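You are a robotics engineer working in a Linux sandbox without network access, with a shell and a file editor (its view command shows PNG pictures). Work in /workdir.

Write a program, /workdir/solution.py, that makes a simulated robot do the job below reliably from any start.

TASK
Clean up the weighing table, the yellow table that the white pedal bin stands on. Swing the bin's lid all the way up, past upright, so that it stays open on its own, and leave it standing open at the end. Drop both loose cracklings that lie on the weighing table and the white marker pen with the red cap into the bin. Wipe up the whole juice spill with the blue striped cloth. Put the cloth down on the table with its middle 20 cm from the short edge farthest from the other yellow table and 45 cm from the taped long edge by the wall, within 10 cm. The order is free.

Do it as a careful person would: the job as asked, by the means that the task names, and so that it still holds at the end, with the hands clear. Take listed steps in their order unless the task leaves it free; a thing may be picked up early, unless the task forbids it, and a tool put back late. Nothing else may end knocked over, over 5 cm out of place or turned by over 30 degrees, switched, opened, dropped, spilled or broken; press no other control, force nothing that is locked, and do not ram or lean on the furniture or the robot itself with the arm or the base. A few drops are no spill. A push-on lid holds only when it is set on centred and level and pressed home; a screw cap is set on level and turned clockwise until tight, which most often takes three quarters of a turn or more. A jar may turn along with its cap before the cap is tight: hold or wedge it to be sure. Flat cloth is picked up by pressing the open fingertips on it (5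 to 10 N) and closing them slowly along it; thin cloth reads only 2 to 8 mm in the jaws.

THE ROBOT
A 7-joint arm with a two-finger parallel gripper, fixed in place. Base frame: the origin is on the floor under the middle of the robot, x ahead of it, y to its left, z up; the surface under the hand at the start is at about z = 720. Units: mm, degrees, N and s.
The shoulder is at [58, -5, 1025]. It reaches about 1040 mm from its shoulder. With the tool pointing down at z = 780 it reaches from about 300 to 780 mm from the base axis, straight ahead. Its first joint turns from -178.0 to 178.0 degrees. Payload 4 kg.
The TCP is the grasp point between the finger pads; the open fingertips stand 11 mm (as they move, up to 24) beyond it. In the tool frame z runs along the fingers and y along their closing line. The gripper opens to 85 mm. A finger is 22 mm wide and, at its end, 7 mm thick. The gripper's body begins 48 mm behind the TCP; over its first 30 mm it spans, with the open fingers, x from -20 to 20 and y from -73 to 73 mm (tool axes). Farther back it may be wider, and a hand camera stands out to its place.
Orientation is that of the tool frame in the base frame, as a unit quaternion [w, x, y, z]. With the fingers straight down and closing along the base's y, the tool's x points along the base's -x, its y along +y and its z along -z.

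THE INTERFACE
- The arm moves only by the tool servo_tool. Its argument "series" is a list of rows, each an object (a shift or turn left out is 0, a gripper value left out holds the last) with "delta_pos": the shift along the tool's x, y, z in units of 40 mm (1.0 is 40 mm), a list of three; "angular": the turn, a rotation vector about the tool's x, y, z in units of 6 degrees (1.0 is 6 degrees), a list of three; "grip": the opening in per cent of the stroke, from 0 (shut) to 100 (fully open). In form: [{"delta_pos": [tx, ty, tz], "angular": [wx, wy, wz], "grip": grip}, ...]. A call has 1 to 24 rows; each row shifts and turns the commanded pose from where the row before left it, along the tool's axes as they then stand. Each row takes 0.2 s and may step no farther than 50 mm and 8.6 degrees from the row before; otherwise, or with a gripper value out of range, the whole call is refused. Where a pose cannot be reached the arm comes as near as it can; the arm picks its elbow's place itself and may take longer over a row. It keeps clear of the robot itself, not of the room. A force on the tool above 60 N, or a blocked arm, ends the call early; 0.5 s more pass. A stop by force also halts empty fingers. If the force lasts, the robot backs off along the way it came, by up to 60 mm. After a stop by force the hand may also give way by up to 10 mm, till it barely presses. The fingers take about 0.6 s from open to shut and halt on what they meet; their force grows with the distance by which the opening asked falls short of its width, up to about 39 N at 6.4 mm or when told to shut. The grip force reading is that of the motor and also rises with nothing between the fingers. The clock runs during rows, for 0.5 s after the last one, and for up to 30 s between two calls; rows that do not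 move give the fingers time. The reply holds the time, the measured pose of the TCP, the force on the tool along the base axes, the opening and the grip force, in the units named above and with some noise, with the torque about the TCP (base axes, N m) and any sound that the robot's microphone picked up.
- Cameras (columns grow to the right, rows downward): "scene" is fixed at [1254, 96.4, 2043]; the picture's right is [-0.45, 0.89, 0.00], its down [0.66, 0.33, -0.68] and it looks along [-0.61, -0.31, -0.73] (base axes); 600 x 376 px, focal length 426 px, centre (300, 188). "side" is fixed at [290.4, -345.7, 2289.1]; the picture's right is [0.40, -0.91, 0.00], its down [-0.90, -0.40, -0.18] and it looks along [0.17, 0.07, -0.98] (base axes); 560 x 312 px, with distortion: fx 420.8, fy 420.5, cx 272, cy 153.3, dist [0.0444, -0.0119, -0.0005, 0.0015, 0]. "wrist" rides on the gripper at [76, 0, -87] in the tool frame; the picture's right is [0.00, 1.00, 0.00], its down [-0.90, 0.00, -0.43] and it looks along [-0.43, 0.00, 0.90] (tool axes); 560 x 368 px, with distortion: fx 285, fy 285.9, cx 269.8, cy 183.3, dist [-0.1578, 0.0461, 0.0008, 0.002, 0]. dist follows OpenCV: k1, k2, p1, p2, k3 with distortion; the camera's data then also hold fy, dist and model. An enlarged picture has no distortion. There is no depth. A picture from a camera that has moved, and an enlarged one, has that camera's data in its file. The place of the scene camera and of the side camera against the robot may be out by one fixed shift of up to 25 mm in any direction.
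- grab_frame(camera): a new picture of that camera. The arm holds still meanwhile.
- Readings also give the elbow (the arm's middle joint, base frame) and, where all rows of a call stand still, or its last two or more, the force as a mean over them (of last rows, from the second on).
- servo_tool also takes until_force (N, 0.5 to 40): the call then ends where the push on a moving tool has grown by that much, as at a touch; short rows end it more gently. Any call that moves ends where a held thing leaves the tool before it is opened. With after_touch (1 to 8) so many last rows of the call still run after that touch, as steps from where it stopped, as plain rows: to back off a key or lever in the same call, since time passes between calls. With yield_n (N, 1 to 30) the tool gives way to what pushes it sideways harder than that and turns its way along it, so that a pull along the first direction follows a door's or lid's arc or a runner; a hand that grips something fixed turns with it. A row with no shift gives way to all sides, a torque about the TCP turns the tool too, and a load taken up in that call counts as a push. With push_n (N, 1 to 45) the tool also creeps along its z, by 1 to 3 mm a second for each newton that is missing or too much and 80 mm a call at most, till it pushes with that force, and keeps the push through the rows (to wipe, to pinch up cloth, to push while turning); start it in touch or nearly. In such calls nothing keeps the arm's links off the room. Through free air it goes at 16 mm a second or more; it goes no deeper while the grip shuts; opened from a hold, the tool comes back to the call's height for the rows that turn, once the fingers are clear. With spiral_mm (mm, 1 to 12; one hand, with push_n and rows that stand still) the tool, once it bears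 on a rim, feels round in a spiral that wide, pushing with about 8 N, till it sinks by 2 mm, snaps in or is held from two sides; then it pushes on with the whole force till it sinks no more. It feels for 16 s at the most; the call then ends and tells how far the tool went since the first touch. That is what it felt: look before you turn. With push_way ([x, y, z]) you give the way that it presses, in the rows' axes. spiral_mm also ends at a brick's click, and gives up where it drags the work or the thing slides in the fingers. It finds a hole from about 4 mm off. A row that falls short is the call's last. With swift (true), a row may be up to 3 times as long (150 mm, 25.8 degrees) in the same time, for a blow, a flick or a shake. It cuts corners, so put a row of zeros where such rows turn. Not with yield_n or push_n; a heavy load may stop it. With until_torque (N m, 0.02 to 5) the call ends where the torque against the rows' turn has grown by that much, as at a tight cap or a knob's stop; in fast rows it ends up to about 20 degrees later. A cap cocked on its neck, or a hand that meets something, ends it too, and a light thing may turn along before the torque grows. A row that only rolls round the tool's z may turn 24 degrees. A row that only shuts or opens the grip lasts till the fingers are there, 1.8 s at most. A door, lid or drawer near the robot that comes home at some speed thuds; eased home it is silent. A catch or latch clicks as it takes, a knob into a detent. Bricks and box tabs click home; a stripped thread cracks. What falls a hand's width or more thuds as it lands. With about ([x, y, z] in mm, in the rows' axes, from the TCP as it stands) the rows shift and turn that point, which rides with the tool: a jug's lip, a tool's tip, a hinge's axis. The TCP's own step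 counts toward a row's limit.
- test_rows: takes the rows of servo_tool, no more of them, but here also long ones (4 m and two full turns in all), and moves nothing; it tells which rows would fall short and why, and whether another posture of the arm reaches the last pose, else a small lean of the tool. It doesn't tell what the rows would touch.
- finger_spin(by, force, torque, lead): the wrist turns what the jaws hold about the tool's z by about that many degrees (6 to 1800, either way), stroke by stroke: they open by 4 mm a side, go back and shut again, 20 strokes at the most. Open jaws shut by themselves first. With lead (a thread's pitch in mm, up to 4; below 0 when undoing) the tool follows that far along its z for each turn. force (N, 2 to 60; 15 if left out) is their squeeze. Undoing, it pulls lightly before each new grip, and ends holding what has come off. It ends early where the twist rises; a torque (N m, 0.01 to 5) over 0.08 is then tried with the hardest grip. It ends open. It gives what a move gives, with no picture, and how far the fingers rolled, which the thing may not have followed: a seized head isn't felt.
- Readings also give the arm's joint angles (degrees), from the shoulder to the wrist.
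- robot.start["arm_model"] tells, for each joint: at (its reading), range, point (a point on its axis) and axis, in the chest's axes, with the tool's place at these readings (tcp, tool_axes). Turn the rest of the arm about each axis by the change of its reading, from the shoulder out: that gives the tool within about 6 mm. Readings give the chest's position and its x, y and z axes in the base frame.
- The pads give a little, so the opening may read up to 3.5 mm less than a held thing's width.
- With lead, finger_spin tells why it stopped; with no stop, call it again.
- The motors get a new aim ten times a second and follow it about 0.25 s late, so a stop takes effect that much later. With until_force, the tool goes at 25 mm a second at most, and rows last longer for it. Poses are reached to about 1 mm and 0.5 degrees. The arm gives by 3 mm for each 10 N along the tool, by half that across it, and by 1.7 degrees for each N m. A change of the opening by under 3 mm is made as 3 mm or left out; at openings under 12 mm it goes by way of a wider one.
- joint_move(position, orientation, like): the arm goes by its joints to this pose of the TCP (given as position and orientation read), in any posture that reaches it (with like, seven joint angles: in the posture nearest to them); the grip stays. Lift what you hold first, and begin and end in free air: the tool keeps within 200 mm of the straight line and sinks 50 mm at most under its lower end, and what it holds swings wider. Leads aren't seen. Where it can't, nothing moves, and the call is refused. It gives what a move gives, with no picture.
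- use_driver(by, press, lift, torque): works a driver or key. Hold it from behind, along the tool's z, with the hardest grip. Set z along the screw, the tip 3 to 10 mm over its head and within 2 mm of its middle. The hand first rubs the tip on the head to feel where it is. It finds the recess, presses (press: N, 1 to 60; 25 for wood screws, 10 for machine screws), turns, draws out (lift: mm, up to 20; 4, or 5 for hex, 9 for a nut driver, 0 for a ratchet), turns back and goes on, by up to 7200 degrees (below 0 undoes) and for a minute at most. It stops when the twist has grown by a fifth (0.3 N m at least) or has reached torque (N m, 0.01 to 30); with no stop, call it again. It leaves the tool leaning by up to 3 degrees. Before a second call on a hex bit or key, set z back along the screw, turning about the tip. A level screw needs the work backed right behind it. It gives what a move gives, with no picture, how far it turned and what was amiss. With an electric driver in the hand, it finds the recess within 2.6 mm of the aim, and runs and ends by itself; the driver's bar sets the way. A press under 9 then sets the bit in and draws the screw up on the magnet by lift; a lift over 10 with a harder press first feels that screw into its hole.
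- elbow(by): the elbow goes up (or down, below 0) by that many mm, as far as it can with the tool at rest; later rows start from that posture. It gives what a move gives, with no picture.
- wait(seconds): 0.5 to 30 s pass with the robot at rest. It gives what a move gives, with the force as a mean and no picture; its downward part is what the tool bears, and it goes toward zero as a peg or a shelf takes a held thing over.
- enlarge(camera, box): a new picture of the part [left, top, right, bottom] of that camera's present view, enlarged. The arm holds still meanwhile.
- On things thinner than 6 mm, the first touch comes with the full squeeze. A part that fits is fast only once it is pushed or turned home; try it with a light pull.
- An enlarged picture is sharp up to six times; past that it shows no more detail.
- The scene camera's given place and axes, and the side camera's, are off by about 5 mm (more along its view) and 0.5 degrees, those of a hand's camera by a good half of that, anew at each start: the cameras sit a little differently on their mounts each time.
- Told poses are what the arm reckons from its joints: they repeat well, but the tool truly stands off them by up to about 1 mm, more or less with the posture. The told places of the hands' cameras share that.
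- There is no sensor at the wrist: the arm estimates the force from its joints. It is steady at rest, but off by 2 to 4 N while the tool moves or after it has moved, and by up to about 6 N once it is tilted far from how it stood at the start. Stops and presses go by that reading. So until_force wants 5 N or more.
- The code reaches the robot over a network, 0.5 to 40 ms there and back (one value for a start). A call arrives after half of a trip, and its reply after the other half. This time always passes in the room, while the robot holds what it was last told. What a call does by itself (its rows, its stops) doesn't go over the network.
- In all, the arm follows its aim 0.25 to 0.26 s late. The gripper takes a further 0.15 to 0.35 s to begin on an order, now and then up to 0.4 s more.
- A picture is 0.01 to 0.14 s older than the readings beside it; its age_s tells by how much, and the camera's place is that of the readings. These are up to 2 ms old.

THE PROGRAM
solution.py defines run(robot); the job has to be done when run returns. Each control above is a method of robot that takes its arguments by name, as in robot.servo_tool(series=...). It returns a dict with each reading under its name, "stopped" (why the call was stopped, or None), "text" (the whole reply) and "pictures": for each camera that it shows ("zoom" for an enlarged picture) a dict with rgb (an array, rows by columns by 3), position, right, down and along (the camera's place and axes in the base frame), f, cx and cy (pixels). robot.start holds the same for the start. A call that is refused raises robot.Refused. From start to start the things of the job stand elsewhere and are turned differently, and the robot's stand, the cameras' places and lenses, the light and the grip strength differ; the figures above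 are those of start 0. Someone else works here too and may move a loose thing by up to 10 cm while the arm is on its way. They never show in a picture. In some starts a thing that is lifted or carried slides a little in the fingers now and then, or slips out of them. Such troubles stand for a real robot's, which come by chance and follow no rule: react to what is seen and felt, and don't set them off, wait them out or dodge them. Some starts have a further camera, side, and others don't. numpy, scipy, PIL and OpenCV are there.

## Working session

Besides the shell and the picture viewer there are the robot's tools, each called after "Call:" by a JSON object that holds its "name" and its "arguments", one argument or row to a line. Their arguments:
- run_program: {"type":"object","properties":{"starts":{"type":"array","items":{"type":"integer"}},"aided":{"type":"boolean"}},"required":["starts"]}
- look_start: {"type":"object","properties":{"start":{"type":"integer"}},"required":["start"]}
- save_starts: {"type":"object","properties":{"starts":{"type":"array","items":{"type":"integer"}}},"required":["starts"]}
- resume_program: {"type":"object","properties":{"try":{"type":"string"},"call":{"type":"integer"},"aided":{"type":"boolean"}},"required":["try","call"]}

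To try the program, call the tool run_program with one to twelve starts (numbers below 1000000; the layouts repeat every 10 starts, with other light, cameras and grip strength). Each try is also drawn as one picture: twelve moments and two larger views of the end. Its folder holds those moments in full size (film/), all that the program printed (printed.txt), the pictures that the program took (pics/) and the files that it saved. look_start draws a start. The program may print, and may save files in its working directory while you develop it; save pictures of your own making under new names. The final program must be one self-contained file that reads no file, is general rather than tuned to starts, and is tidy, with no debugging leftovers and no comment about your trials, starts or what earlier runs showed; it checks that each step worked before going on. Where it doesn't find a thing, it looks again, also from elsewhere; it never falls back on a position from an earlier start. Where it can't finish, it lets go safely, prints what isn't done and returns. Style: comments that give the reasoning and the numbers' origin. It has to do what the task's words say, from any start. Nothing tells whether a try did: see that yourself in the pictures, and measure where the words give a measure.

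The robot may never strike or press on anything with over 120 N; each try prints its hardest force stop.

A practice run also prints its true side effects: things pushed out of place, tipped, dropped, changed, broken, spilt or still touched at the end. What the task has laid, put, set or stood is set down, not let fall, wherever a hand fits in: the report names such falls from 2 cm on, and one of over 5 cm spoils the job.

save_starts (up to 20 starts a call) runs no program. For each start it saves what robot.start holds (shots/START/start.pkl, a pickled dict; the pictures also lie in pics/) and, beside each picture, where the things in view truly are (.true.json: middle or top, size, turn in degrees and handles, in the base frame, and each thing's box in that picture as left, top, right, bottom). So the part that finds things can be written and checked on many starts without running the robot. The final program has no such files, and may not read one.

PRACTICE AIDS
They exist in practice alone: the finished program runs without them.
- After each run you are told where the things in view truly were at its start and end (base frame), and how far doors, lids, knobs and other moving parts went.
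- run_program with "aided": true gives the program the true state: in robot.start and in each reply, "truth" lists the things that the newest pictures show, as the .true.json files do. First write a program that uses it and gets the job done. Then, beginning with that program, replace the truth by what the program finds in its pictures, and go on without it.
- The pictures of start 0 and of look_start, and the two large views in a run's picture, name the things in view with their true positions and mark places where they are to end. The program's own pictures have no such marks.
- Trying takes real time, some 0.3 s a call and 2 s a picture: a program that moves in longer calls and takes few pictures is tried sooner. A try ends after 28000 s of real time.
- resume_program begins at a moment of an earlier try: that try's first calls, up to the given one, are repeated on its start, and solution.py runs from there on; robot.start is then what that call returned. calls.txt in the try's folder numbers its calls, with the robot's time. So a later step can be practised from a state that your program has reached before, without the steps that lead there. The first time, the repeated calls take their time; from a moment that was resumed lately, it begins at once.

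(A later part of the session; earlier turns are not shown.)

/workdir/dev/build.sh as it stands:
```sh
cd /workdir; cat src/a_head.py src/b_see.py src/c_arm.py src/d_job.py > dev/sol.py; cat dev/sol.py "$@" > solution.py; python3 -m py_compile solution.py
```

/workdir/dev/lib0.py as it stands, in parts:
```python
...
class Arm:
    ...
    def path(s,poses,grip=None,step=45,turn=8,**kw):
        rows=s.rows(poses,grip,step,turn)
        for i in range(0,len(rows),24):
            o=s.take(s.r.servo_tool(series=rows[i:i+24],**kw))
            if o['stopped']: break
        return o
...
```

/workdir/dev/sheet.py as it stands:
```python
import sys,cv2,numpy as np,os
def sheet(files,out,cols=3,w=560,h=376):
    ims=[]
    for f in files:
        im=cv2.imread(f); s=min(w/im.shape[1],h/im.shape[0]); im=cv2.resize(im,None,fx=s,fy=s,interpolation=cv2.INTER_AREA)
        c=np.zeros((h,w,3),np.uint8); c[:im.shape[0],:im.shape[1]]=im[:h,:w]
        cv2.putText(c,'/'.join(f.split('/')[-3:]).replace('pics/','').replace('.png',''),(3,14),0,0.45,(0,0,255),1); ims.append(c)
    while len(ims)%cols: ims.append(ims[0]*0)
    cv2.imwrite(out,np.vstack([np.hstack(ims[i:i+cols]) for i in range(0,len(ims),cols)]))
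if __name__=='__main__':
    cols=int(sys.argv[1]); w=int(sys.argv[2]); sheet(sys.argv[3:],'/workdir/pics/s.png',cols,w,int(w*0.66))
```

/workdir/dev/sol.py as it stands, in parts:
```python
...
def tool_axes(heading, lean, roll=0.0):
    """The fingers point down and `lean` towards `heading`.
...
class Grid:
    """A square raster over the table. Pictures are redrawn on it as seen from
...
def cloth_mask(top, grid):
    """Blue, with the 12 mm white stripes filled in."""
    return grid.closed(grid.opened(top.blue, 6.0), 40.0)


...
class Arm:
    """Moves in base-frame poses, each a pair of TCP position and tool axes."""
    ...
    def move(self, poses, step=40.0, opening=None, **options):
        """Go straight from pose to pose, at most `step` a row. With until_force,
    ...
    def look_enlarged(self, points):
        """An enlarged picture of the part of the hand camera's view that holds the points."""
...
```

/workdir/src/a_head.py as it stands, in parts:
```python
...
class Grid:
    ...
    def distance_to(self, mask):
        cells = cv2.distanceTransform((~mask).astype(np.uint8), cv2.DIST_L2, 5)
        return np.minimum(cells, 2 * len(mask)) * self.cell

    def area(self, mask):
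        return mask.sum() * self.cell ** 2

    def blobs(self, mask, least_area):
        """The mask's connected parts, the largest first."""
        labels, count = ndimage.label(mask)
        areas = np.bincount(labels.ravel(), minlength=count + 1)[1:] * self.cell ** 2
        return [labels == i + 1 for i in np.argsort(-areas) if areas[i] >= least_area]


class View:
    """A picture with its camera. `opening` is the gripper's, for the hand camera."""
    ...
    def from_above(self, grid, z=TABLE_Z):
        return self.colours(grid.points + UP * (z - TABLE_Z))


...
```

Call:
{"name": "run_program", "arguments": {
  "starts": [70,71,72,73,74,75,76,77,78,79]
}}

```text
start 70: the program ran to its end; ended at 311 s after 169 calls; force stops 0; side effects: none; picture: runs/053_start70/film.png
truly, at the start (base frame, mm): pedal bin lid middle [599.0, -469.0, 1083.0], turned to -0.0 degrees (shut 0.0, open 94.0); pork crackling middle [391.0, 116.0, 727.0], turned -168.0 degrees; pedal bin middle [600.0, -470.0, 892.0], turned -135.0 degrees; pork crackling middle [374.0, 5.0, 726.0], turned -81.0 degrees; marker pen middle [440.0, 170.0, 729.0], turned -180.0 degrees; dish cloth middle [699.0, -49.0, 721.0], its own corners [[875.0, -185.0, 721.0], [835.0, 116.0, 721.0], [533.0, 81.0, 721.0], [573.0, -219.0, 721.0]], 100% lying open; weighing table top [730.0, -300.0, 720.0], turned 90.0 degrees
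truly, at the end (base frame, mm): pedal bin lid middle [705.0, -575.0, 1194.0], turned to 94.0 degrees (shut 0.0, open 94.0); pork crackling middle [668.0, -548.0, 751.0], turned -95.0 degrees; pedal bin middle [600.0, -470.0, 892.0], turned -135.0 degrees; pork crackling middle [588.0, -423.0, 750.0], turned 96.0 degrees; marker pen middle [607.0, -477.0, 753.0], turned 139.0 degrees; dish cloth middle [571.0, 58.0, 733.0], its own corners [[618.0, 71.0, 721.0], [550.0, 52.0, 721.0], [540.0, 46.0, 724.0], [613.0, 57.0, 734.0]], 18% lying open; weighing table top [730.0, -300.0, 720.0], turned 90.0 degrees
truly, parts that move: pedal bin lid turns from 0 (shut) to 94 (open) degrees: -0 at the start, -0 to 94 on the way, 94 at the end; pedal turns from 0 (shut) to 6 (open) degrees: -0 at the start, -0 to -0 on the way, -0 at the end
crackling: stopped in row 3: the held thing left the tool; the commanded pose is now the measured one
Done.

start 71: the program ran to its end; ended at 282 s after 154 calls; force stops 0; side effects: none; picture: runs/053_start71/film.png
truly, at the start (base frame, mm): pedal bin lid middle [549.0, -519.0, 1083.0], turned to -0.0 degrees (shut 0.0, open 94.0); pork crackling middle [335.0, 42.0, 727.0], turned 73.0 degrees; pedal bin middle [550.0, -520.0, 892.0], turned -135.0 degrees; pork crackling middle [335.0, -190.0, 726.0], turned -45.0 degrees; marker pen middle [390.0, 120.0, 729.0], turned -180.0 degrees; dish cloth middle [649.0, -99.0, 721.0], its own corners [[825.0, -235.0, 721.0], [785.0, 66.0, 721.0], [483.0, 31.0, 721.0], [523.0, -269.0, 721.0]], 100% lying open; weighing table top [680.0, -350.0, 720.0], turned 90.0 degrees
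truly, at the end (base frame, mm): pedal bin lid middle [655.0, -625.0, 1194.0], turned to 94.0 degrees (shut 0.0, open 94.0); pork crackling middle [452.0, -514.0, 749.0], turned -112.0 degrees; pedal bin middle [550.0, -520.0, 892.0], turned -135.0 degrees; pork crackling middle [646.0, -495.0, 749.0], turned -158.0 degrees; marker pen middle [558.0, -525.0, 753.0], turned 135.0 degrees; dish cloth middle [539.0, 2.0, 736.0], its own corners [[567.0, 10.0, 728.0], [591.0, 2.0, 721.0], [565.0, 52.0, 727.0], [503.0, 20.0, 733.0]], 18% lying open; weighing table top [680.0, -350.0, 720.0], turned 90.0 degrees
truly, parts that move: pedal bin lid turns from 0 (shut) to 94 (open) degrees: -0 at the start, -0 to 94 on the way, 94 at the end; pedal turns from 0 (shut) to 6 (open) degrees: -0 at the start, -0 to -0 on the way, -0 at the end
Done.

start 72: the program ran to its end; ended at 294 s after 156 calls; force stops 0; side effects: none; picture: runs/053_start72/film.png
truly, at the start (base frame, mm): pedal bin lid middle [549.0, -469.0, 1083.0], turned to -0.0 degrees (shut 0.0, open 94.0); pork crackling middle [306.0, 132.0, 727.0], turned 3.0 degrees; pedal bin middle [550.0, -470.0, 892.0], turned -135.0 degrees; pork crackling middle [390.0, -109.0, 726.0], turned -170.0 degrees; marker pen middle [390.0, 170.0, 729.0], turned -180.0 degrees; dish cloth middle [649.0, -49.0, 721.0], its own corners [[825.0, -185.0, 721.0], [785.0, 116.0, 721.0], [483.0, 81.0, 721.0], [523.0, -219.0, 721.0]], 100% lying open; weighing table top [680.0, -300.0, 720.0], turned 90.0 degrees
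truly, at the end (base frame, mm): pedal bin lid middle [655.0, -575.0, 1194.0], turned to 94.0 degrees (shut 0.0, open 94.0); pork crackling middle [543.0, -500.0, 751.0], turned -31.0 degrees; pedal bin middle [550.0, -470.0, 892.0], turned -135.0 degrees; pork crackling middle [546.0, -422.0, 749.0], turned -54.0 degrees; marker pen middle [553.0, -473.0, 753.0], turned 137.0 degrees; dish cloth middle [526.0, 39.0, 734.0], its own corners [[547.0, 6.0, 723.0], [593.0, 60.0, 721.0], [438.0, 56.0, 722.0], [477.0, -10.0, 721.0]], 23% lying open; weighing table top [680.0, -300.0, 720.0], turned 90.0 degrees
truly, parts that move: pedal bin lid turns from 0 (shut) to 94 (open) degrees: -0 at the start, -0 to 94 on the way, 94 at the end; pedal turns from 0 (shut) to 6 (open) degrees: -0 at the start, -0 to -0 on the way, -0 at the end
Done.

start 73: the program ran to its end; ended at 356 s after 191 calls; force stops 0; side effects: none; picture: runs/053_start73/film.png
truly, at the start (base frame, mm): pedal bin lid middle [21.0, -685.0, 1083.0], turned to -0.0 degrees (shut 0.0, open 94.0); pork crackling middle [346.0, -46.0, 727.0], turned -20.0 degrees; pedal bin middle [21.0, -686.0, 892.0], turned -180.0 degrees; pork crackling middle [150.0, -229.0, 726.0], turned 61.0 degrees; marker pen middle [361.0, -120.0, 729.0], turned 135.0 degrees; dish cloth middle [389.0, -458.0, 721.0], its own corners [[417.0, -678.0, 721.0], [602.0, -438.0, 721.0], [364.0, -249.0, 721.0], [180.0, -489.0, 721.0]], 100% lying open; weighing table top [233.0, -658.0, 720.0], turned 45.0 degrees
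truly, at the end (base frame, mm): pedal bin lid middle [21.0, -834.0, 1194.0], turned to 94.0 degrees (shut 0.0, open 94.0); pork crackling middle [-79.0, -682.0, 751.0], turned 17.0 degrees; pedal bin middle [21.0, -686.0, 892.0], turned 180.0 degrees; pork crackling middle [-1.0, -618.0, 749.0], turned 47.0 degrees; marker pen middle [25.0, -691.0, 753.0], turned 87.0 degrees; dish cloth middle [377.0, -294.0, 732.0], its own corners [[400.0, -286.0, 724.0], [457.0, -275.0, 724.0], [307.0, -259.0, 723.0], [333.0, -291.0, 730.0]], 21% lying open; weighing table top [233.0, -658.0, 720.0], turned 45.0 degrees
truly, parts that move: pedal bin lid turns from 0 (shut) to 94 (open) degrees: -0 at the start, -0 to 94 on the way, 94 at the end; pedal turns from 0 (shut) to 6 (open) degrees: -0 at the start, -0 to -0 on the way, -0 at the end
crackling: stopped in row 18: the held thing left the tool; the commanded pose is now the measured one
crackling: stopped in row 11: the held thing left the tool; the commanded pose is now the measured one
Done.

start 74: the program ran to its end; ended at 293 s after 154 calls; force stops 0; side effects: none; picture: runs/053_start74/film.png
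truly, at the start (base frame, mm): pedal bin lid middle [549.0, -469.0, 1083.0], turned to -0.0 degrees (shut 0.0, open 94.0); pork crackling middle [377.0, 231.0, 727.0], turned -80.0 degrees; pedal bin middle [550.0, -470.0, 892.0], turned -135.0 degrees; pork crackling middle [306.0, -204.0, 726.0], turned 89.0 degrees; marker pen middle [390.0, 170.0, 729.0], turned -180.0 degrees; dish cloth middle [649.0, -49.0, 721.0], its own corners [[825.0, -185.0, 721.0], [785.0, 116.0, 721.0], [483.0, 81.0, 721.0], [523.0, -219.0, 721.0]], 100% lying open; weighing table top [680.0, -300.0, 720.0], turned 90.0 degrees
truly, at the end (base frame, mm): pedal bin lid middle [655.0, -575.0, 1194.0], turned to 94.0 degrees (shut 0.0, open 94.0); pork crackling middle [517.0, -501.0, 749.0], turned 119.0 degrees; pedal bin middle [550.0, -470.0, 892.0], turned -135.0 degrees; pork crackling middle [558.0, -555.0, 749.0], turned 26.0 degrees; marker pen middle [555.0, -476.0, 753.0], turned 136.0 degrees; dish cloth middle [516.0, 42.0, 733.0], its own corners [[535.0, 18.0, 721.0], [552.0, 104.0, 721.0], [450.0, 73.0, 724.0], [505.0, 14.0, 730.0]], 19% lying open; weighing table top [680.0, -300.0, 720.0], turned 90.0 degrees
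truly, parts that move: pedal bin lid turns from 0 (shut) to 94 (open) degrees: -0 at the start, -0 to 94 on the way, 94 at the end; pedal turns from 0 (shut) to 6 (open) degrees: -0 at the start, -0 to -0 on the way, -0 at the end
crackling: stopped in row 12: the held thing left the tool; the commanded pose is now the measured one
Done.

start 75: the program ran to its end; ended at 336 s after 185 calls; force stops 0; side effects: none; picture: runs/053_start75/film.png
truly, at the start (base frame, mm): pedal bin lid middle [499.0, -469.0, 1083.0], turned to -0.0 degrees (shut 0.0, open 94.0); pork crackling middle [304.0, 79.0, 727.0], turned 3.0 degrees; pedal bin middle [500.0, -470.0, 892.0], turned -135.0 degrees; pork crackling middle [276.0, -207.0, 726.0], turned -88.0 degrees; marker pen middle [340.0, 170.0, 729.0], turned -180.0 degrees; dish cloth middle [599.0, -49.0, 721.0], its own corners [[775.0, -185.0, 721.0], [735.0, 116.0, 721.0], [433.0, 81.0, 721.0], [473.0, -219.0, 721.0]], 100% lying open; weighing table top [630.0, -300.0, 720.0], turned 90.0 degrees
truly, at the end (base frame, mm): pedal bin lid middle [605.0, -575.0, 1194.0], turned to 94.0 degrees (shut 0.0, open 94.0); pork crackling middle [422.0, -526.0, 749.0], turned 142.0 degrees; pedal bin middle [500.0, -470.0, 892.0], turned -135.0 degrees; pork crackling middle [528.0, -528.0, 750.0], turned 163.0 degrees; marker pen middle [516.0, -477.0, 752.0], turned 139.0 degrees; dish cloth middle [482.0, 33.0, 734.0], its own corners [[541.0, 43.0, 734.0], [474.0, 99.0, 729.0], [445.0, 77.0, 722.0], [435.0, 24.0, 731.0]], 18% lying open; weighing table top [630.0, -300.0, 720.0], turned 90.0 degrees
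truly, parts that move: pedal bin lid turns from 0 (shut) to 94 (open) degrees: -0 at the start, -0 to 94 on the way, 94 at the end; pedal turns from 0 (shut) to 6 (open) degrees: -0 at the start, -0 to -0 on the way, -0 at the end
crackling: stopped in row 14: the held thing left the tool; the commanded pose is now the measured one
crackling: stopped in row 16: the held thing left the tool; the commanded pose is now the measured one
Done.

start 76: the program ran to its end; ended at 298 s after 162 calls; force stops 0; side effects: none; picture: runs/053_start76/film.png
truly, at the start (base frame, mm): pedal bin lid middle [21.0, -685.0, 1083.0], turned to -0.0 degrees (shut 0.0, open 94.0); pork crackling middle [316.0, -232.0, 727.0], turned -167.0 degrees; pedal bin middle [21.0, -686.0, 892.0], turned -180.0 degrees; pork crackling middle [140.0, -211.0, 726.0], turned -53.0 degrees; marker pen middle [361.0, -120.0, 729.0], turned 135.0 degrees; dish cloth middle [389.0, -458.0, 721.0], its own corners [[417.0, -678.0, 721.0], [602.0, -438.0, 721.0], [364.0, -249.0, 721.0], [180.0, -489.0, 721.0]], 100% lying open; weighing table top [233.0, -658.0, 720.0], turned 45.0 degrees
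truly, at the end (base frame, mm): pedal bin lid middle [21.0, -834.0, 1194.0], turned to 94.0 degrees (shut 0.0, open 94.0); pork crackling middle [-58.0, -648.0, 749.0], turned 3.0 degrees; pedal bin middle [21.0, -686.0, 892.0], turned 180.0 degrees; pork crackling middle [-1.0, -677.0, 750.0], turned -112.0 degrees; marker pen middle [27.0, -729.0, 754.0], turned 87.0 degrees; dish cloth middle [343.0, -315.0, 734.0], its own corners [[353.0, -329.0, 731.0], [377.0, -338.0, 721.0], [323.0, -302.0, 721.0], [320.0, -306.0, 731.0]], 15% lying open; weighing table top [233.0, -658.0, 720.0], turned 45.0 degrees
truly, parts that move: pedal bin lid turns from 0 (shut) to 94 (open) degrees: -0 at the start, -0 to 94 on the way, 94 at the end; pedal turns from 0 (shut) to 6 (open) degrees: -0 at the start, -0 to -0 on the way, -0 at the end
marker: it is no longer where it was seen
Done.

start 77: the program ran to its end; ended at 339 s after 187 calls; force stops 0; side effects: none; picture: runs/053_start77/film.png
truly, at the start (base frame, mm): pedal bin lid middle [499.0, -469.0, 1083.0], turned to -0.0 degrees (shut 0.0, open 94.0); pork crackling middle [353.0, 233.0, 727.0], turned -46.0 degrees; pedal bin middle [500.0, -470.0, 892.0], turned -135.0 degrees; pork crackling middle [275.0, -283.0, 726.0], turned -110.0 degrees; marker pen middle [340.0, 170.0, 729.0], turned -180.0 degrees; dish cloth middle [599.0, -49.0, 721.0], its own corners [[775.0, -185.0, 721.0], [735.0, 116.0, 721.0], [433.0, 81.0, 721.0], [473.0, -219.0, 721.0]], 100% lying open; weighing table top [630.0, -300.0, 720.0], turned 90.0 degrees
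truly, at the end (base frame, mm): pedal bin lid middle [605.0, -575.0, 1194.0], turned to 94.0 degrees (shut 0.0, open 94.0); pork crackling middle [474.0, -562.0, 751.0], turned -113.0 degrees; pedal bin middle [500.0, -470.0, 892.0], turned -135.0 degrees; pork crackling middle [460.0, -510.0, 749.0], turned 171.0 degrees; marker pen middle [506.0, -471.0, 753.0], turned 134.0 degrees; dish cloth middle [477.0, 34.0, 734.0], its own corners [[488.0, 25.0, 721.0], [508.0, 87.0, 738.0], [454.0, 75.0, 723.0], [421.0, -10.0, 738.0]], 20% lying open; weighing table top [630.0, -300.0, 720.0], turned 90.0 degrees
truly, parts that move: pedal bin lid turns from 0 (shut) to 94 (open) degrees: -0 at the start, -0 to 94 on the way, 94 at the end; pedal turns from 0 (shut) to 6 (open) degrees: -0 at the start, -0 to -0 on the way, -0 at the end
crackling: stopped in row 14: the held thing left the tool; the commanded pose is now the measured one
crackling: stopped in row 21: the held thing left the tool; the commanded pose is now the measured one
Done.

start 78: the program ran to its end; ended at 317 s after 174 calls; force stops 0; side effects: none; picture: runs/053_start78/film.png
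truly, at the start (base frame, mm): pedal bin lid middle [549.0, -469.0, 1083.0], turned to -0.0 degrees (shut 0.0, open 94.0); pork crackling middle [470.0, 224.0, 727.0], turned -79.0 degrees; pedal bin middle [550.0, -470.0, 892.0], turned -135.0 degrees; pork crackling middle [416.0, 81.0, 726.0], turned -70.0 degrees; marker pen middle [390.0, 170.0, 729.0], turned -180.0 degrees; dish cloth middle [649.0, -49.0, 721.0], its own corners [[825.0, -185.0, 721.0], [785.0, 116.0, 721.0], [483.0, 81.0, 721.0], [523.0, -219.0, 721.0]], 100% lying open; weighing table top [680.0, -300.0, 720.0], turned 90.0 degrees
truly, at the end (base frame, mm): pedal bin lid middle [655.0, -575.0, 1194.0], turned to 94.0 degrees (shut 0.0, open 94.0); pork crackling middle [453.0, -448.0, 751.0], turned -17.0 degrees; pedal bin middle [550.0, -470.0, 892.0], turned -135.0 degrees; pork crackling middle [499.0, -413.0, 749.0], turned 38.0 degrees; marker pen middle [555.0, -475.0, 753.0], turned 136.0 degrees; dish cloth middle [509.0, 65.0, 735.0], its own corners [[566.0, 38.0, 731.0], [576.0, 79.0, 721.0], [461.0, 116.0, 721.0], [486.0, 26.0, 726.0]], 15% lying open; weighing table top [680.0, -300.0, 720.0], turned 90.0 degrees
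truly, parts that move: pedal bin lid turns from 0 (shut) to 94 (open) degrees: -0 at the start, -0 to 94 on the way, 94 at the end; pedal turns from 0 (shut) to 6 (open) degrees: -0 at the start, -0 to -0 on the way, -0 at the end
crackling: stopped in row 4: the held thing left the tool; the commanded pose is now the measured one
Done.

start 79: the program ran to its end; ended at 309 s after 172 calls; force stops 0; side effects: none; picture: runs/053_start79/film.png
truly, at the start (base frame, mm): pedal bin lid middle [499.0, -469.0, 1083.0], turned to -0.0 degrees (shut 0.0, open 94.0); pork crackling middle [285.0, -117.0, 727.0], turned 162.0 degrees; pedal bin middle [500.0, -470.0, 892.0], turned -135.0 degrees; pork crackling middle [275.0, -186.0, 726.0], turned 142.0 degrees; marker pen middle [340.0, 170.0, 729.0], turned -180.0 degrees; dish cloth middle [599.0, -49.0, 721.0], its own corners [[775.0, -185.0, 721.0], [735.0, 116.0, 721.0], [433.0, 81.0, 721.0], [473.0, -219.0, 721.0]], 100% lying open; weighing table top [630.0, -300.0, 720.0], turned 90.0 degrees
truly, at the end (base frame, mm): pedal bin lid middle [605.0, -575.0, 1194.0], turned to 94.0 degrees (shut 0.0, open 94.0); pork crackling middle [497.0, -557.0, 750.0], turned 72.0 degrees; pedal bin middle [500.0, -470.0, 892.0], turned -135.0 degrees; pork crackling middle [481.0, -399.0, 749.0], turned -133.0 degrees; marker pen middle [506.0, -472.0, 753.0], turned 134.0 degrees; dish cloth middle [479.0, 53.0, 734.0], its own corners [[505.0, 51.0, 730.0], [504.0, 63.0, 721.0], [434.0, 95.0, 721.0], [440.0, 75.0, 732.0]], 18% lying open; weighing table top [630.0, -300.0, 720.0], turned 90.0 degrees
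truly, parts that move: pedal bin lid turns from 0 (shut) to 94 (open) degrees: -0 at the start, -0 to 94 on the way, 94 at the end; pedal turns from 0 (shut) to 6 (open) degrees: -0 at the start, -0 to -0 on the way, -0 at the end
crackling: stopped in row 1: the held thing left the tool; the commanded pose is now the measured one
Done.
```

```bash
cd /workdir; for d in runs/053_start7*; do echo $d; grep -E "plan_wipe|take_cloth|^lead|juice_left|set_cloth_down" $d/trace.txt | sed -e 's/ q \[[^]]*\]//' | cut -c1-150; done; cat dev/wetview.py; L=""; for d in runs/053_start7*; do L="$L $(ls $d/pics/*zoom.png | tail -1)"; done; python3 dev/sheet.py 5 380 $L
```

```text
runs/053_start70
 190.5 plan_wipe() -> None | tips [ 403.   -22.9 1160.5] w 84.7 way -95 puddle [450.1 -29.4 720. ] n 2564
 213.8 take_cloth() -> None | tips [ 600.4  -56.3 1007.3] w 3.3 F 7
lead -47/-27 -47/-26 54/54
 238.6 juice_left() -> pts1308[429.4 -13.8 720. ] | tips [464.8 160.7 920.3] w 3.3 F 7
lead -46/-71 -46/-71 53/53
 261.9 juice_left() -> [] | tips [466.3 159.7 921.4] w 3.3 F 8
lead -46/-50 -46/-46 54/57
 285.3 juice_left() -> [] | tips [466.3 160.6 920.4] w 3.3 F 8
 300.0 set_cloth_down([570.  50. 720.]) -> None | tips [571.6  50.4 885.5] w 69.9 F 0
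runs/053_start71
 164.2 plan_wipe() -> None | tips [ 393.   -76.6 1161.8] w 85.2 way -95 puddle [402.3 -77.4 720. ] n 2549
 184.8 take_cloth() -> None | tips [ 660.7 -183.1  990.1] w 2.9 F 27
lead -43/-24 -44/-24 58/79
 211.0 juice_left() -> pts1304[378.3 -56.7 720. ] | tips [416.9 111.7 923.1] w 2.9 F 27
lead -45/-31 -45/-30 57/74
 233.8 juice_left() -> [] | tips [416.3 111.9 920.7] w 2.9 F 27
lead -45/-33 -46/-31 57/71
 256.6 juice_left() -> [] | tips [417.3 111.9 921.4] w 2.9 F 27
 272.3 set_cloth_down([526.9   1.9 720. ]) -> None | tips [527.1   1.9 886.9] w 70.8 F 0
runs/053_start72
 171.9 plan_wipe() -> None | tips [ 399.7  -28.1 1159.7] w 85.2 way -90 puddle [400.3 -29.1 720. ] n 2577
 193.8 take_cloth() -> None | tips [ 656.9 -135.1  990.4] w 6.7 F 12
lead -47/-37 -47/-35 55/67
 219.8 juice_left() -> pts1071[371.   -0.8 720. ] | tips [398.7 160.2 921.9] w 6.7 F 12
lead -47/-43 -48/-46 56/66
 244.1 juice_left() -> [] | tips [399.5 164.8 921. ] w 6.7 F 12
lead -47/-45 -47/-43 55/59
 268.3 juice_left() -> [] | tips [400.4 164.1 922.9] w 6.5 F 11
 283.7 set_cloth_down([513.7  47.  720. ]) -> None | tips [513.6  44.3 886.3] w 70.3 F 0
runs/053_start73
 229.6 plan_wipe() -> None | tips [ 244.4 -287.1 1160.5] w 84.8 way -135 puddle [ 230.  -266.3  720. ] n 2527
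 251.9 take_cloth() -> None | tips [ 335.1 -524.   994.1] w 3.2 F 11
lead -45/-35 -45/-35 56/67
 278.4 juice_left() -> pts1007[ 232.7 -215.2  720. ] | tips [ 364.  -132.1  922.4] w 3.2 F 13
lead -50/-43 -50/-40 55/66
 303.1 juice_left() -> [] | tips [ 368.6 -128.   923.5] w 3.2 F 12
lead -49/-42 -50/-43 55/68
 328.4 juice_left() -> [] | tips [ 367.8 -127.2  923.4] w 3.2 F 12
 344.1 set_cloth_down([ 373.6 -294.7  720. ]) -> None | tips [ 371.8 -292.5  885.6] w 70.4 F 0
runs/053_start74
 168.4 plan_wipe() -> None | tips [ 399.9  -29.9 1158.9] w 84.6 way -90 puddle [400.8 -29.3 720. ] n 2488
 190.4 take_cloth() -> None | tips [ 659.3 -137.2  992.5] w 4.3 F 3
lead -44/-40 -44/-38 56/62
 216.6 juice_left() -> pts935[363.5   6.2 720. ] | tips [397.9 161.  921.9] w 4.3 F 4
lead -47/-43 -47/-41 56/62
 241.1 juice_left() -> [] | tips [399.8 163.  921.8] w 4.3 F 3
lead -47/-45 -47/-43 55/63
 265.4 juice_left() -> [] | tips [400.5 162.9 921.7] w 4.3 F 3
 281.9 set_cloth_down([522.2  48.8 720. ]) -> None | tips [522.8  50.  885.6] w 70.6 F 0
runs/053_start75
 208.5 plan_wipe() -> None | tips [ 399.6  -38.2 1159.9] w 85.2 way -90 puddle [350.8 -29.9 720. ] n 2579
 233.9 take_cloth() -> None | tips [ 608.2 -137.9  992.3] w 3.6 F 6
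lead -43/-31 -43/-39 58/68
 260.7 juice_left() -> pts965[311.9   4.3 720. ] | tips [350.  158.1 923. ] w 3.6 F 5
lead -48/-60 -49/-57 59/65
 285.4 juice_left() -> [] | tips [350.2 163.2 924.3] w 3.6 F 6
lead -47/-49 -47/-51 58/64
 309.8 juice_left() -> [] | tips [350.9 162.7 924.1] w 3.6 F 6
 326.3 set_cloth_down([475.  50. 720.]) -> None | tips [474.7  48.8 885.9] w 70.4 F 0
runs/053_start76
 174.4 plan_wipe() -> None | tips [ 241.9 -289.7 1160.3] w 85.2 way -135 puddle [ 228.7 -269.   720. ] n 2493
 197.0 take_cloth() -> None | tips [ 336.8 -526.4  988.2] w 2.9 F 27
lead -43/-31 -43/-29 58/48
 223.3 juice_left() -> pts966[ 228.6 -217.4  720. ] | tips [ 362.1 -134.8  923.8] w 2.9 F 26
lead -49/-41 -50/-38 57/57
 247.8 juice_left() -> [] | tips [ 365.9 -131.6  922.9] w 2.9 F 27
lead -48/-68 -48/-65 57/57
 272.4 juice_left() -> [] | tips [ 365.  -130.8  923.1] w 2.9 F 27
 288.1 set_cloth_down([ 370.4 -298.2  720. ]) -> None | tips [ 370.1 -297.4  887. ] w 69.9 F 0
runs/053_start77
 215.2 plan_wipe() -> None | tips [ 399.4  -31.9 1159.6] w 84.7 way -90 puddle [351.6 -27.7 720. ] n 2483
 236.5 take_cloth() -> None | tips [ 609.  -134.4  990.5] w 7.9 F 13
lead -42/-34 -43/-41 56/62
 262.8 juice_left() -> pts1011[313.9   8.2 720. ] | tips [350.8 161.2 923.2] w 7.9 F 13
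lead -48/-56 -48/-52 54/58
 287.4 juice_left() -> [] | tips [351.1 166.8 923.7] w 7.9 F 13
lead -50/-58 -51/-55 55/61
 311.9 juice_left() -> [] | tips [352.2 165.7 923.7] w 7.9 F 14
 329.0 set_cloth_down([470.  45. 720.]) -> None | tips [470.2  45.  886.4] w 70.1 F 0
runs/053_start78
 194.4 plan_wipe() -> None | tips [ 400.6  -30.3 1159.3] w 85.2 way -95 puddle [399.1 -28.8 720. ] n 2507
 216.5 take_cloth() -> None | tips [ 655.9 -133.3  986.2] w 3.2 F 22
lead -44/-40 -44/-42 56/56
 243.4 juice_left() -> pts953[375.4  -2.1 720. ] | tips [413.  158.1 922.8] w 3.2 F 22
lead -42/-52 -43/-47 56/58
 266.2 juice_left() -> [] | tips [416.4 157.3 922.6] w 3.2 F 22
lead -44/-49 -44/-46 56/58
 288.8 juice_left() -> [] | tips [413.4 159.6 921.8] w 3.2 F 22
 306.4 set_cloth_down([510.  45. 720.]) -> None | tips [509.8  45.9 886.1] w 70.4 F 0
runs/053_start79
 189.3 plan_wipe() -> None | tips [ 396.4  -29.8 1160.4] w 85.1 way -90 puddle [352.9 -26.7 720. ] n 2515
 207.0 take_cloth() -> None | tips [ 611.3 -133.5  993.2] w 2.3 F 22
lead -45/-23 -45/-23 55/73
 233.6 juice_left() -> pts951[315.9   8.1 720. ] | tips [352.3 162.8 923.7] w 2.3 F 24
lead -48/-52 -48/-52 55/81
 258.2 juice_left() -> [] | tips [353.4 164.9 924.7] w 2.3 F 22
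lead -47/-47 -47/-43 54/76
 282.9 juice_left() -> [] | tips [354.5 164.9 923.3] w 2.3 F 23
 298.5 set_cloth_down([480.4  58.9 720. ]) -> None | tips [481.1  59.7 885.5] w 69.9 F 0
import sys,json,numpy as np,cv2
sys.path.insert(0,'/workdir/dev'); import sol
PUD={0:(451,-28),1:(401,-78),2:(400,-28),4:(400,-28),8:(400,-28),5:(351,-28),7:(351,-28),9:(351,-28),3:(228,-266),6:(228,-266)}
tiles=[]
for p in sys.argv[2:]:
    d=json.load(open(p[:-4]+'.json')); d['rgb']=cv2.imread(p)[...,::-1].copy(); v=sol.View(d)
    c=np.array([*PUD[int(p.split('start')[1].split('/')[0])%10],720.]); g=sol.Grid(c,95.,0.7)
    top=v.from_above(g); wet=sol.find_wet(v,g)&(sol.level_distance(g.points,c)<87)
    im=np.dstack([top.b,top.g,top.r]).astype(np.uint8).copy()
    cv2.drawContours(im,cv2.findContours(wet.astype(np.uint8),1,1)[0],-1,(255,0,255),1); cv2.circle(im,(136,136),62,(0,160,0),1)
    cv2.putText(im,p.split('/')[-3][4:]+'/'+p.split('/')[-1][:3]+' %d'%wet.sum(),(2,14),0,0.45,(0,0,255)); tiles.append(cv2.resize(im,(220,220),interpolation=cv2.INTER_AREA))
n=int(sys.argv[1])
while len(tiles)%n: tiles.append(tiles[0]*0)
cv2.imwrite('/workdir/pics/s.png',np.vstack([np.hstack(tiles[i:i+n]) for i in range(0,len(tiles),n)]))
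```

View /workdir/pics/s.png

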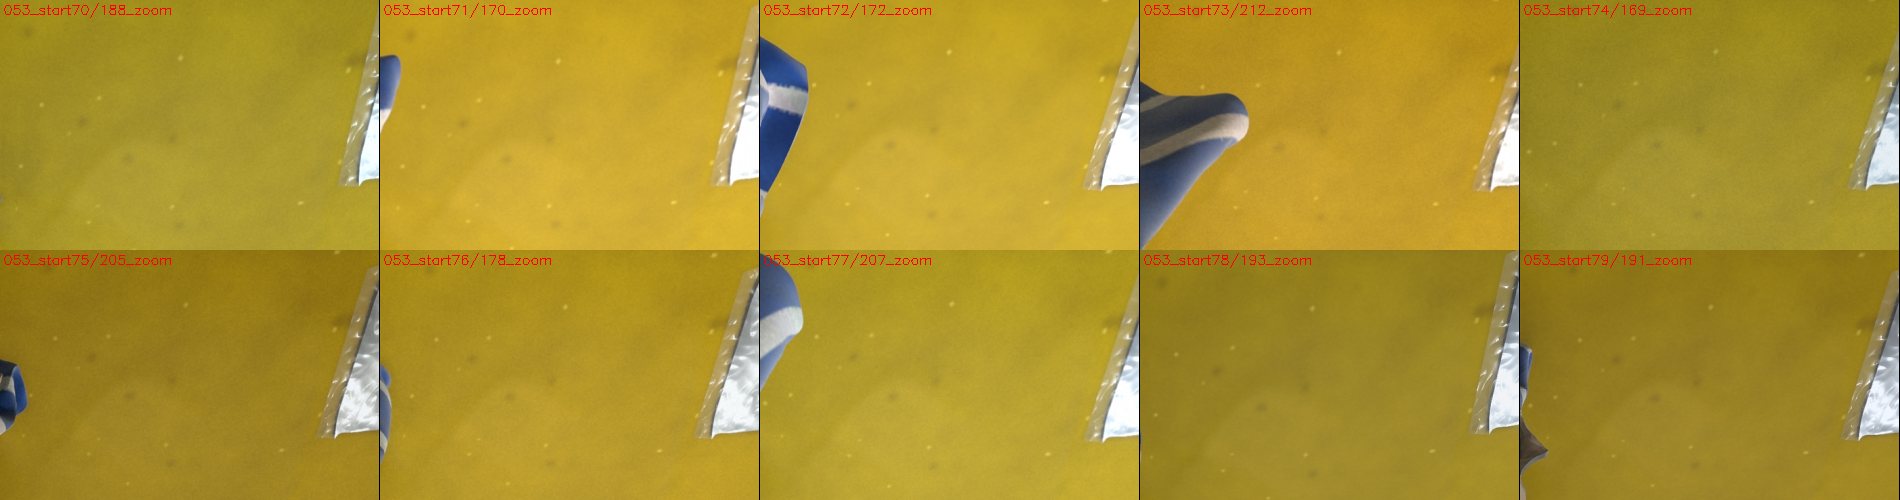

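```bash
cd /workdir && L=""; for k in 1 2 3; do for d in runs/053_start7*; do L="$L $(ls $d/pics/*zoom.png | sed -n ${k}p)"; done; done; python3 dev/wetview.py 10 $L
```

```text
(no output)
```

View /workdir/pics/s.png

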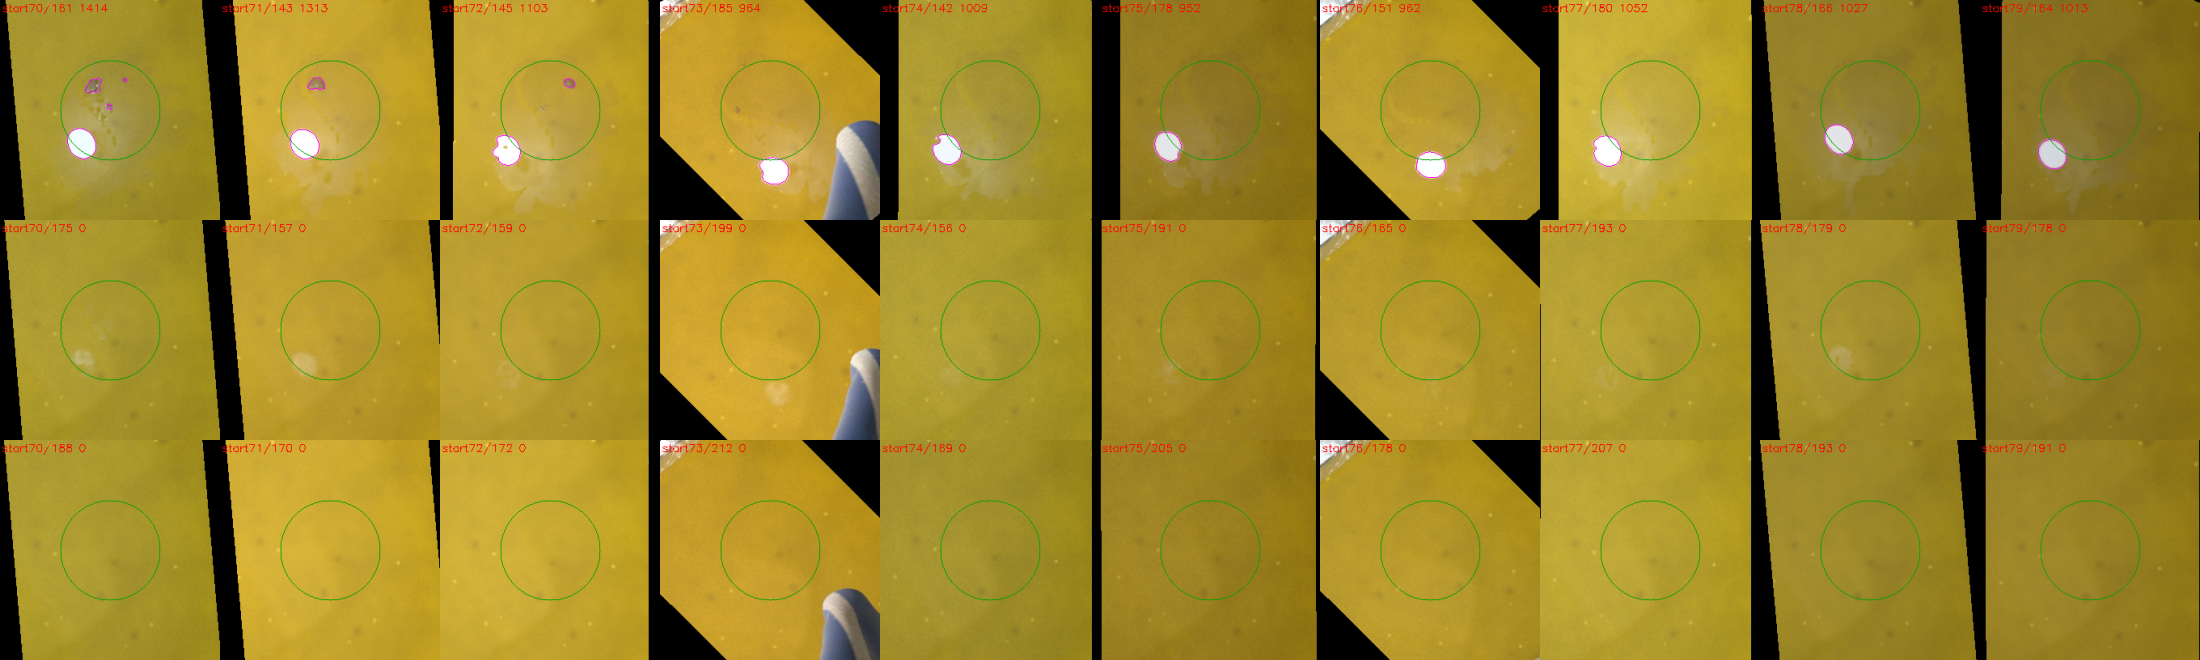

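```bash
cd /workdir && cp dev/sol.py dev/sol_053.py; tail -3 runs/053_start71/calls.txt | cut -c1-200; grep -n enlarge runs/053_start71/calls.txt | cut -c1-100; cat > dev/e19.py <<'E'

def run(robot):
    arm=Arm.__new__(Arm); 
    robot.start['pictures']['wrist']=robot.grab_frame(camera='wrist')['pictures']['wrist']
    arm=Arm(robot); arm.colour_gains=np.ones(3)
    pud=np.array([401.,-78,720]); axes=tool_axes(-5.,0.)
    for d in [(0,0),(30,20),(30,45),(30,70),(60,30),(0,40),(30,-35),(30,-75),(75,-30),(-15,-35)]:
        arm.move([(np.array([417.+d[0],112+d[1],945]),axes)])
        arm.look_enlarged(Grid(pud+[0,20,0],90.,10.).points.reshape(-1,3))
E
sh dev/build.sh dev/state.py dev/e19.py
```

```text
152 279.2 s grab_frame
153 282.1 s servo_tool
154 282.1 s grab_frame
117:117 211.0 s enlarge
129:129 233.8 s enlarge
141:141 256.6 s enlarge
```

Call:
{"name": "resume_program", "arguments": {
  "try": "053_start71",
  "call": 154
}}

```text
start 71: the program ran to its end; ended at 292 s after 31 calls; force stops 0; side effects: none; picture: runs/054_start71/film.png
truly, at the start (base frame, mm): pedal bin lid middle [549.0, -519.0, 1083.0], turned to -0.0 degrees (shut 0.0, open 94.0); pork crackling middle [335.0, 42.0, 727.0], turned 73.0 degrees; pedal bin middle [550.0, -520.0, 892.0], turned -135.0 degrees; pork crackling middle [335.0, -190.0, 726.0], turned -45.0 degrees; marker pen middle [390.0, 120.0, 729.0], turned -180.0 degrees; dish cloth middle [649.0, -99.0, 721.0], its own corners [[825.0, -235.0, 721.0], [785.0, 66.0, 721.0], [483.0, 31.0, 721.0], [523.0, -269.0, 721.0]], 100% lying open; weighing table top [680.0, -350.0, 720.0], turned 90.0 degrees
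truly, at the end (base frame, mm): pedal bin lid middle [655.0, -625.0, 1194.0], turned to 94.0 degrees (shut 0.0, open 94.0); pork crackling middle [452.0, -514.0, 749.0], turned -112.0 degrees; pedal bin middle [550.0, -520.0, 892.0], turned -135.0 degrees; pork crackling middle [646.0, -495.0, 749.0], turned -158.0 degrees; marker pen middle [558.0, -525.0, 753.0], turned 135.0 degrees; dish cloth middle [539.0, 2.0, 736.0], its own corners [[567.0, 10.0, 728.0], [591.0, 2.0, 721.0], [565.0, 52.0, 727.0], [503.0, 20.0, 733.0]], 18% lying open; weighing table top [680.0, -350.0, 720.0], turned 90.0 degrees; flat pouch middle [431.0, -285.0, 722.0]
truly, parts that move: pedal bin lid turns from 0 (shut) to 94 (open) degrees: -0 at the start, -0 to 94 on the way, 94 at the end; pedal turns from 0 (shut) to 6 (open) degrees: -0 at the start, -0 to -0 on the way, -0 at the end
```

```bash
cd /workdir && sed -i 's/(220,220)/(SZ,SZ)/; s/^tiles=\[\]/import os; SZ=int(os.environ.get("SZ",220)); tiles=[]/' dev/wetview.py; SZ=330 python3 dev/wetview.py 5 $(ls runs/054_start71/pics/*zoom.png | tail -10)
```

```text
(no output)
```

View /workdir/pics/s.png

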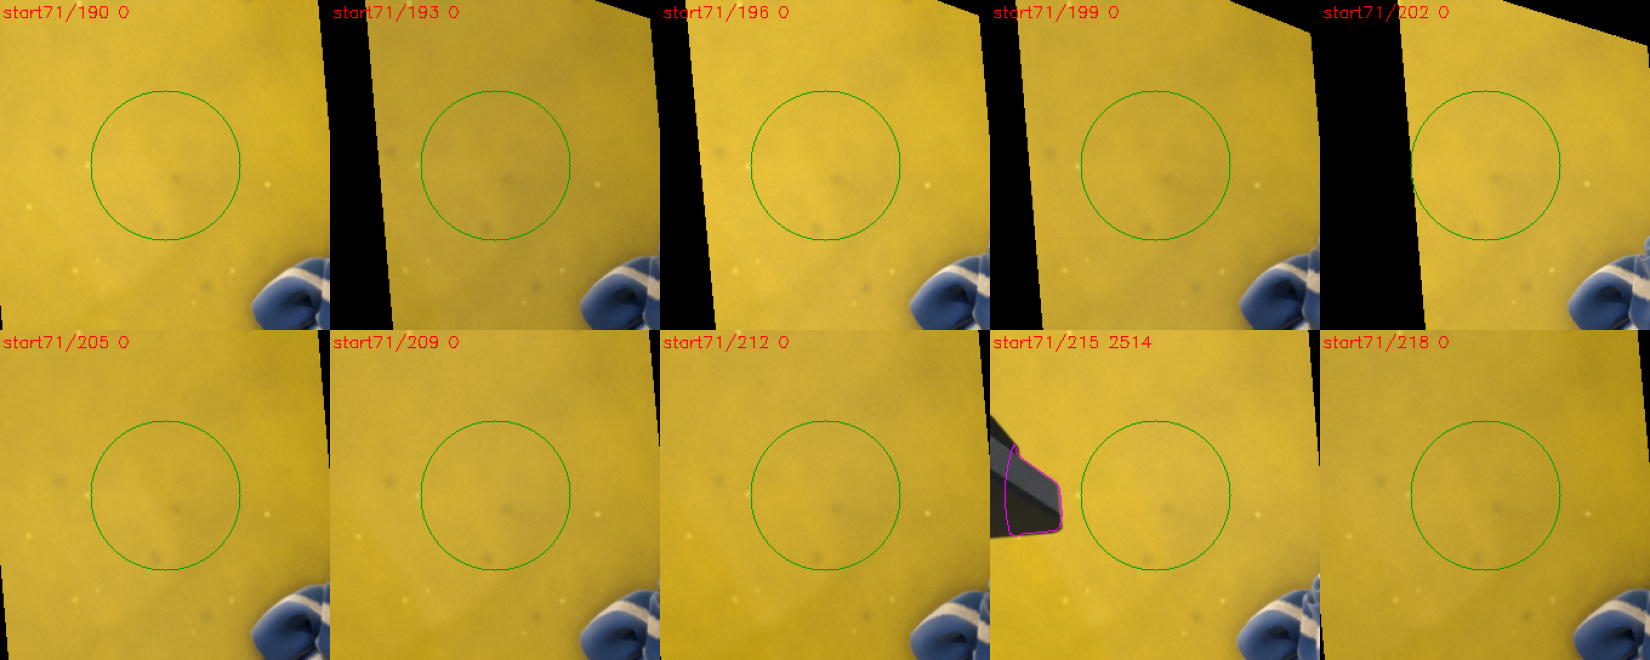

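```bash
cd /workdir && sh dev/build.sh; grep -l "cloth" runs/0*/printed.txt | xargs grep -E "^(wiping|cloth):" | cut -c1-170 | sort | uniq -c | tail -30; for r in 048 049 050 051; do echo == $r; cat runs/${r}_*/printed.txt | cut -c1-140 | head -14; done
```

```text
      4 runs/010_start30/printed.txt:cloth: the arm fell short of its aim
      6 runs/010_start30/printed.txt:wiping: the arm fell short of its aim
      4 runs/010_start33/printed.txt:cloth: the arm fell short of its aim
      6 runs/010_start33/printed.txt:wiping: the arm fell short of its aim
      4 runs/016_start42/printed.txt:cloth: the other yellow table was not seen, so the cloth's place is unknown
      3 runs/016_start48/printed.txt:cloth: the cloth is no longer where it was seen
      1 runs/016_start48/printed.txt:cloth: the cloth was not found
      4 runs/030_start59/printed.txt:cloth: the cloth was not found
      3 runs/030_start59/printed.txt:wiping: the arm fell short of its aim
      3 runs/030_start59/printed.txt:wiping: the cloth was not found
      4 runs/046_start61/printed.txt:cloth: the cloth was not found
      1 runs/046_start61/printed.txt:wiping: juice still shows on the table
      5 runs/046_start61/printed.txt:wiping: the cloth was not found
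== 048
[396.6, -80.0, 745.4] 3.5
== 049
[368.8, -138.4, 745.4] 3.5
== 050
10 6 [array([ 570., -114.,  490.,  -29.,  420.,    2.,  359.,  -31.])] [[431.0, -285.0, 722.0]]
45 7 [array([ 565., -130.,  492.,  -27.,  416.,   16.,  359.,  -31.])] [[431.0, -285.0, 722.0]]
80 7 [array([ 535., -169.,  495.,  -26.,  414.,   37.,  359.,  -28.])] [[431.0, -285.0, 722.0]]
115 7 [array([ 475., -193.,  503.,  -23.,  424.,   63.,  365.,   -7.])] [[431.0, -285.0, 722.0]]
150 7 [array([ 428., -176.,  502.,   -6.,  430.,   85.,  364.,   17.])] [[431.0, -285.0, 722.0]]
190 8 [array([ 405., -139.,  501.,   25.,  432.,  125.,  365.,   56.])] [[431.0, -285.0, 722.0]]
== 051
15 25 [array([ 568., -120.,  491.,  -25.,  419.,    4.,  358.,  -32.])] [[431.0, -285.0, 722.0]]
35 55 [array([ 559., -136.,  492.,  -23.,  418.,    8.,  358.,  -32.])] [[431.0, -285.0, 722.0]]
60 90 [array([ 506., -179.,  479.,  -20.,  414.,    8.,  347.,  -29.])] [[431.0, -285.0, 722.0]]
95 130 [array([ 460., -121.,  444.,   11.,  391.,   17.,  328.,  -53.])] [[431.0, -285.0, 722.0]]
140 175 [array([420., -22., 434.,  39., 370.,  63., 343., -35.])] [[431.0, -285.0, 722.0]]
200 215 [array([423.,  35., 432.,  98., 372., 124., 338.,  31.])] [[431.0, -285.0, 722.0]]
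```

```bash
cd /workdir && cat > dev/iou.py <<'E'
import sys,json,glob,numpy as np,cv2
sys.path.insert(0,'/workdir/dev'); import sol
def load(p):
    d=json.load(open(p[:-4]+'.json')); d['rgb']=cv2.imread(p)[...,::-1].copy(); return sol.View(d,85.)
tiles=[]
for f in sys.argv[1:]:
    ps=sorted(glob.glob(f+'/pics/*.png')); z=[i for i,p in enumerate(ps) if 'zoom' in p][0]
    ws=[p for p in ps[:z] if 'wrist' in p]; vs=[load(p) for p in ws]
    k=max(i for i,v in enumerate(vs) if v.position[2]>1200)
    far,near=vs[k],vs[k+1]
    g=sol.Grid(near.position,400.,2.)
    cloth=g.blobs(sol.cloth_mask(far.from_above(g),g),0)[0]
    top=near.from_above(g); now=sol.cloth_mask(top,g); out=[]
    for d in [(0,0),(15,0),(-15,0),(0,15),(0,-15)]:
        before=np.roll(cloth,d,(0,1))&top.shown
        out.append((now&before).sum()/(now|before).sum())
    before=cloth&top.shown
    print(f,ws[k+1][-14:],np.round(out,2),g.distance_to(~(now^before)).max(), g.area(cloth)/9e4)
    tiles.append(cv2.resize(near.rgb[...,::-1],(380,250)))
cv2.imwrite('pics/s.png',np.vstack([np.hstack(tiles[:5]),np.hstack(tiles[5:10])]))
E
python3 dev/iou.py runs/053_start7*
```

```text
runs/053_start70 /142_wrist.png [0.98 0.89 0.9  0.84 0.85] 7.1938 0.9488444444444445
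runs/053_start71 /124_wrist.png [0.97 0.82 0.85 0.9  0.9 ] 5.6 0.9348888888888889
runs/053_start72 /126_wrist.png [0.99 0.83 0.85 0.9  0.91] 4.3938 0.9344444444444444
runs/053_start73 /166_wrist.png [0.95 0.84 0.84 0.82 0.87] 5.6 0.9410222222222222
runs/053_start74 /123_wrist.png [0.97 0.81 0.86 0.89 0.93] 5.6 0.9575111111111111
runs/053_start75 /159_wrist.png [0.98 0.82 0.85 0.89 0.91] 6.0 0.9360888888888889
runs/053_start76 /132_wrist.png [0.98 0.84 0.85 0.84 0.85] 4.3938 0.9233777777777777
runs/053_start77 /161_wrist.png [0.98 0.82 0.86 0.89 0.91] 5.6 0.9404444444444444
runs/053_start78 /146_wrist.png [0.97 0.82 0.84 0.91 0.9 ] 5.6 0.9178666666666667
runs/053_start79 /145_wrist.png [0.96 0.81 0.86 0.89 0.91] 4.3938 0.9484444444444444
```

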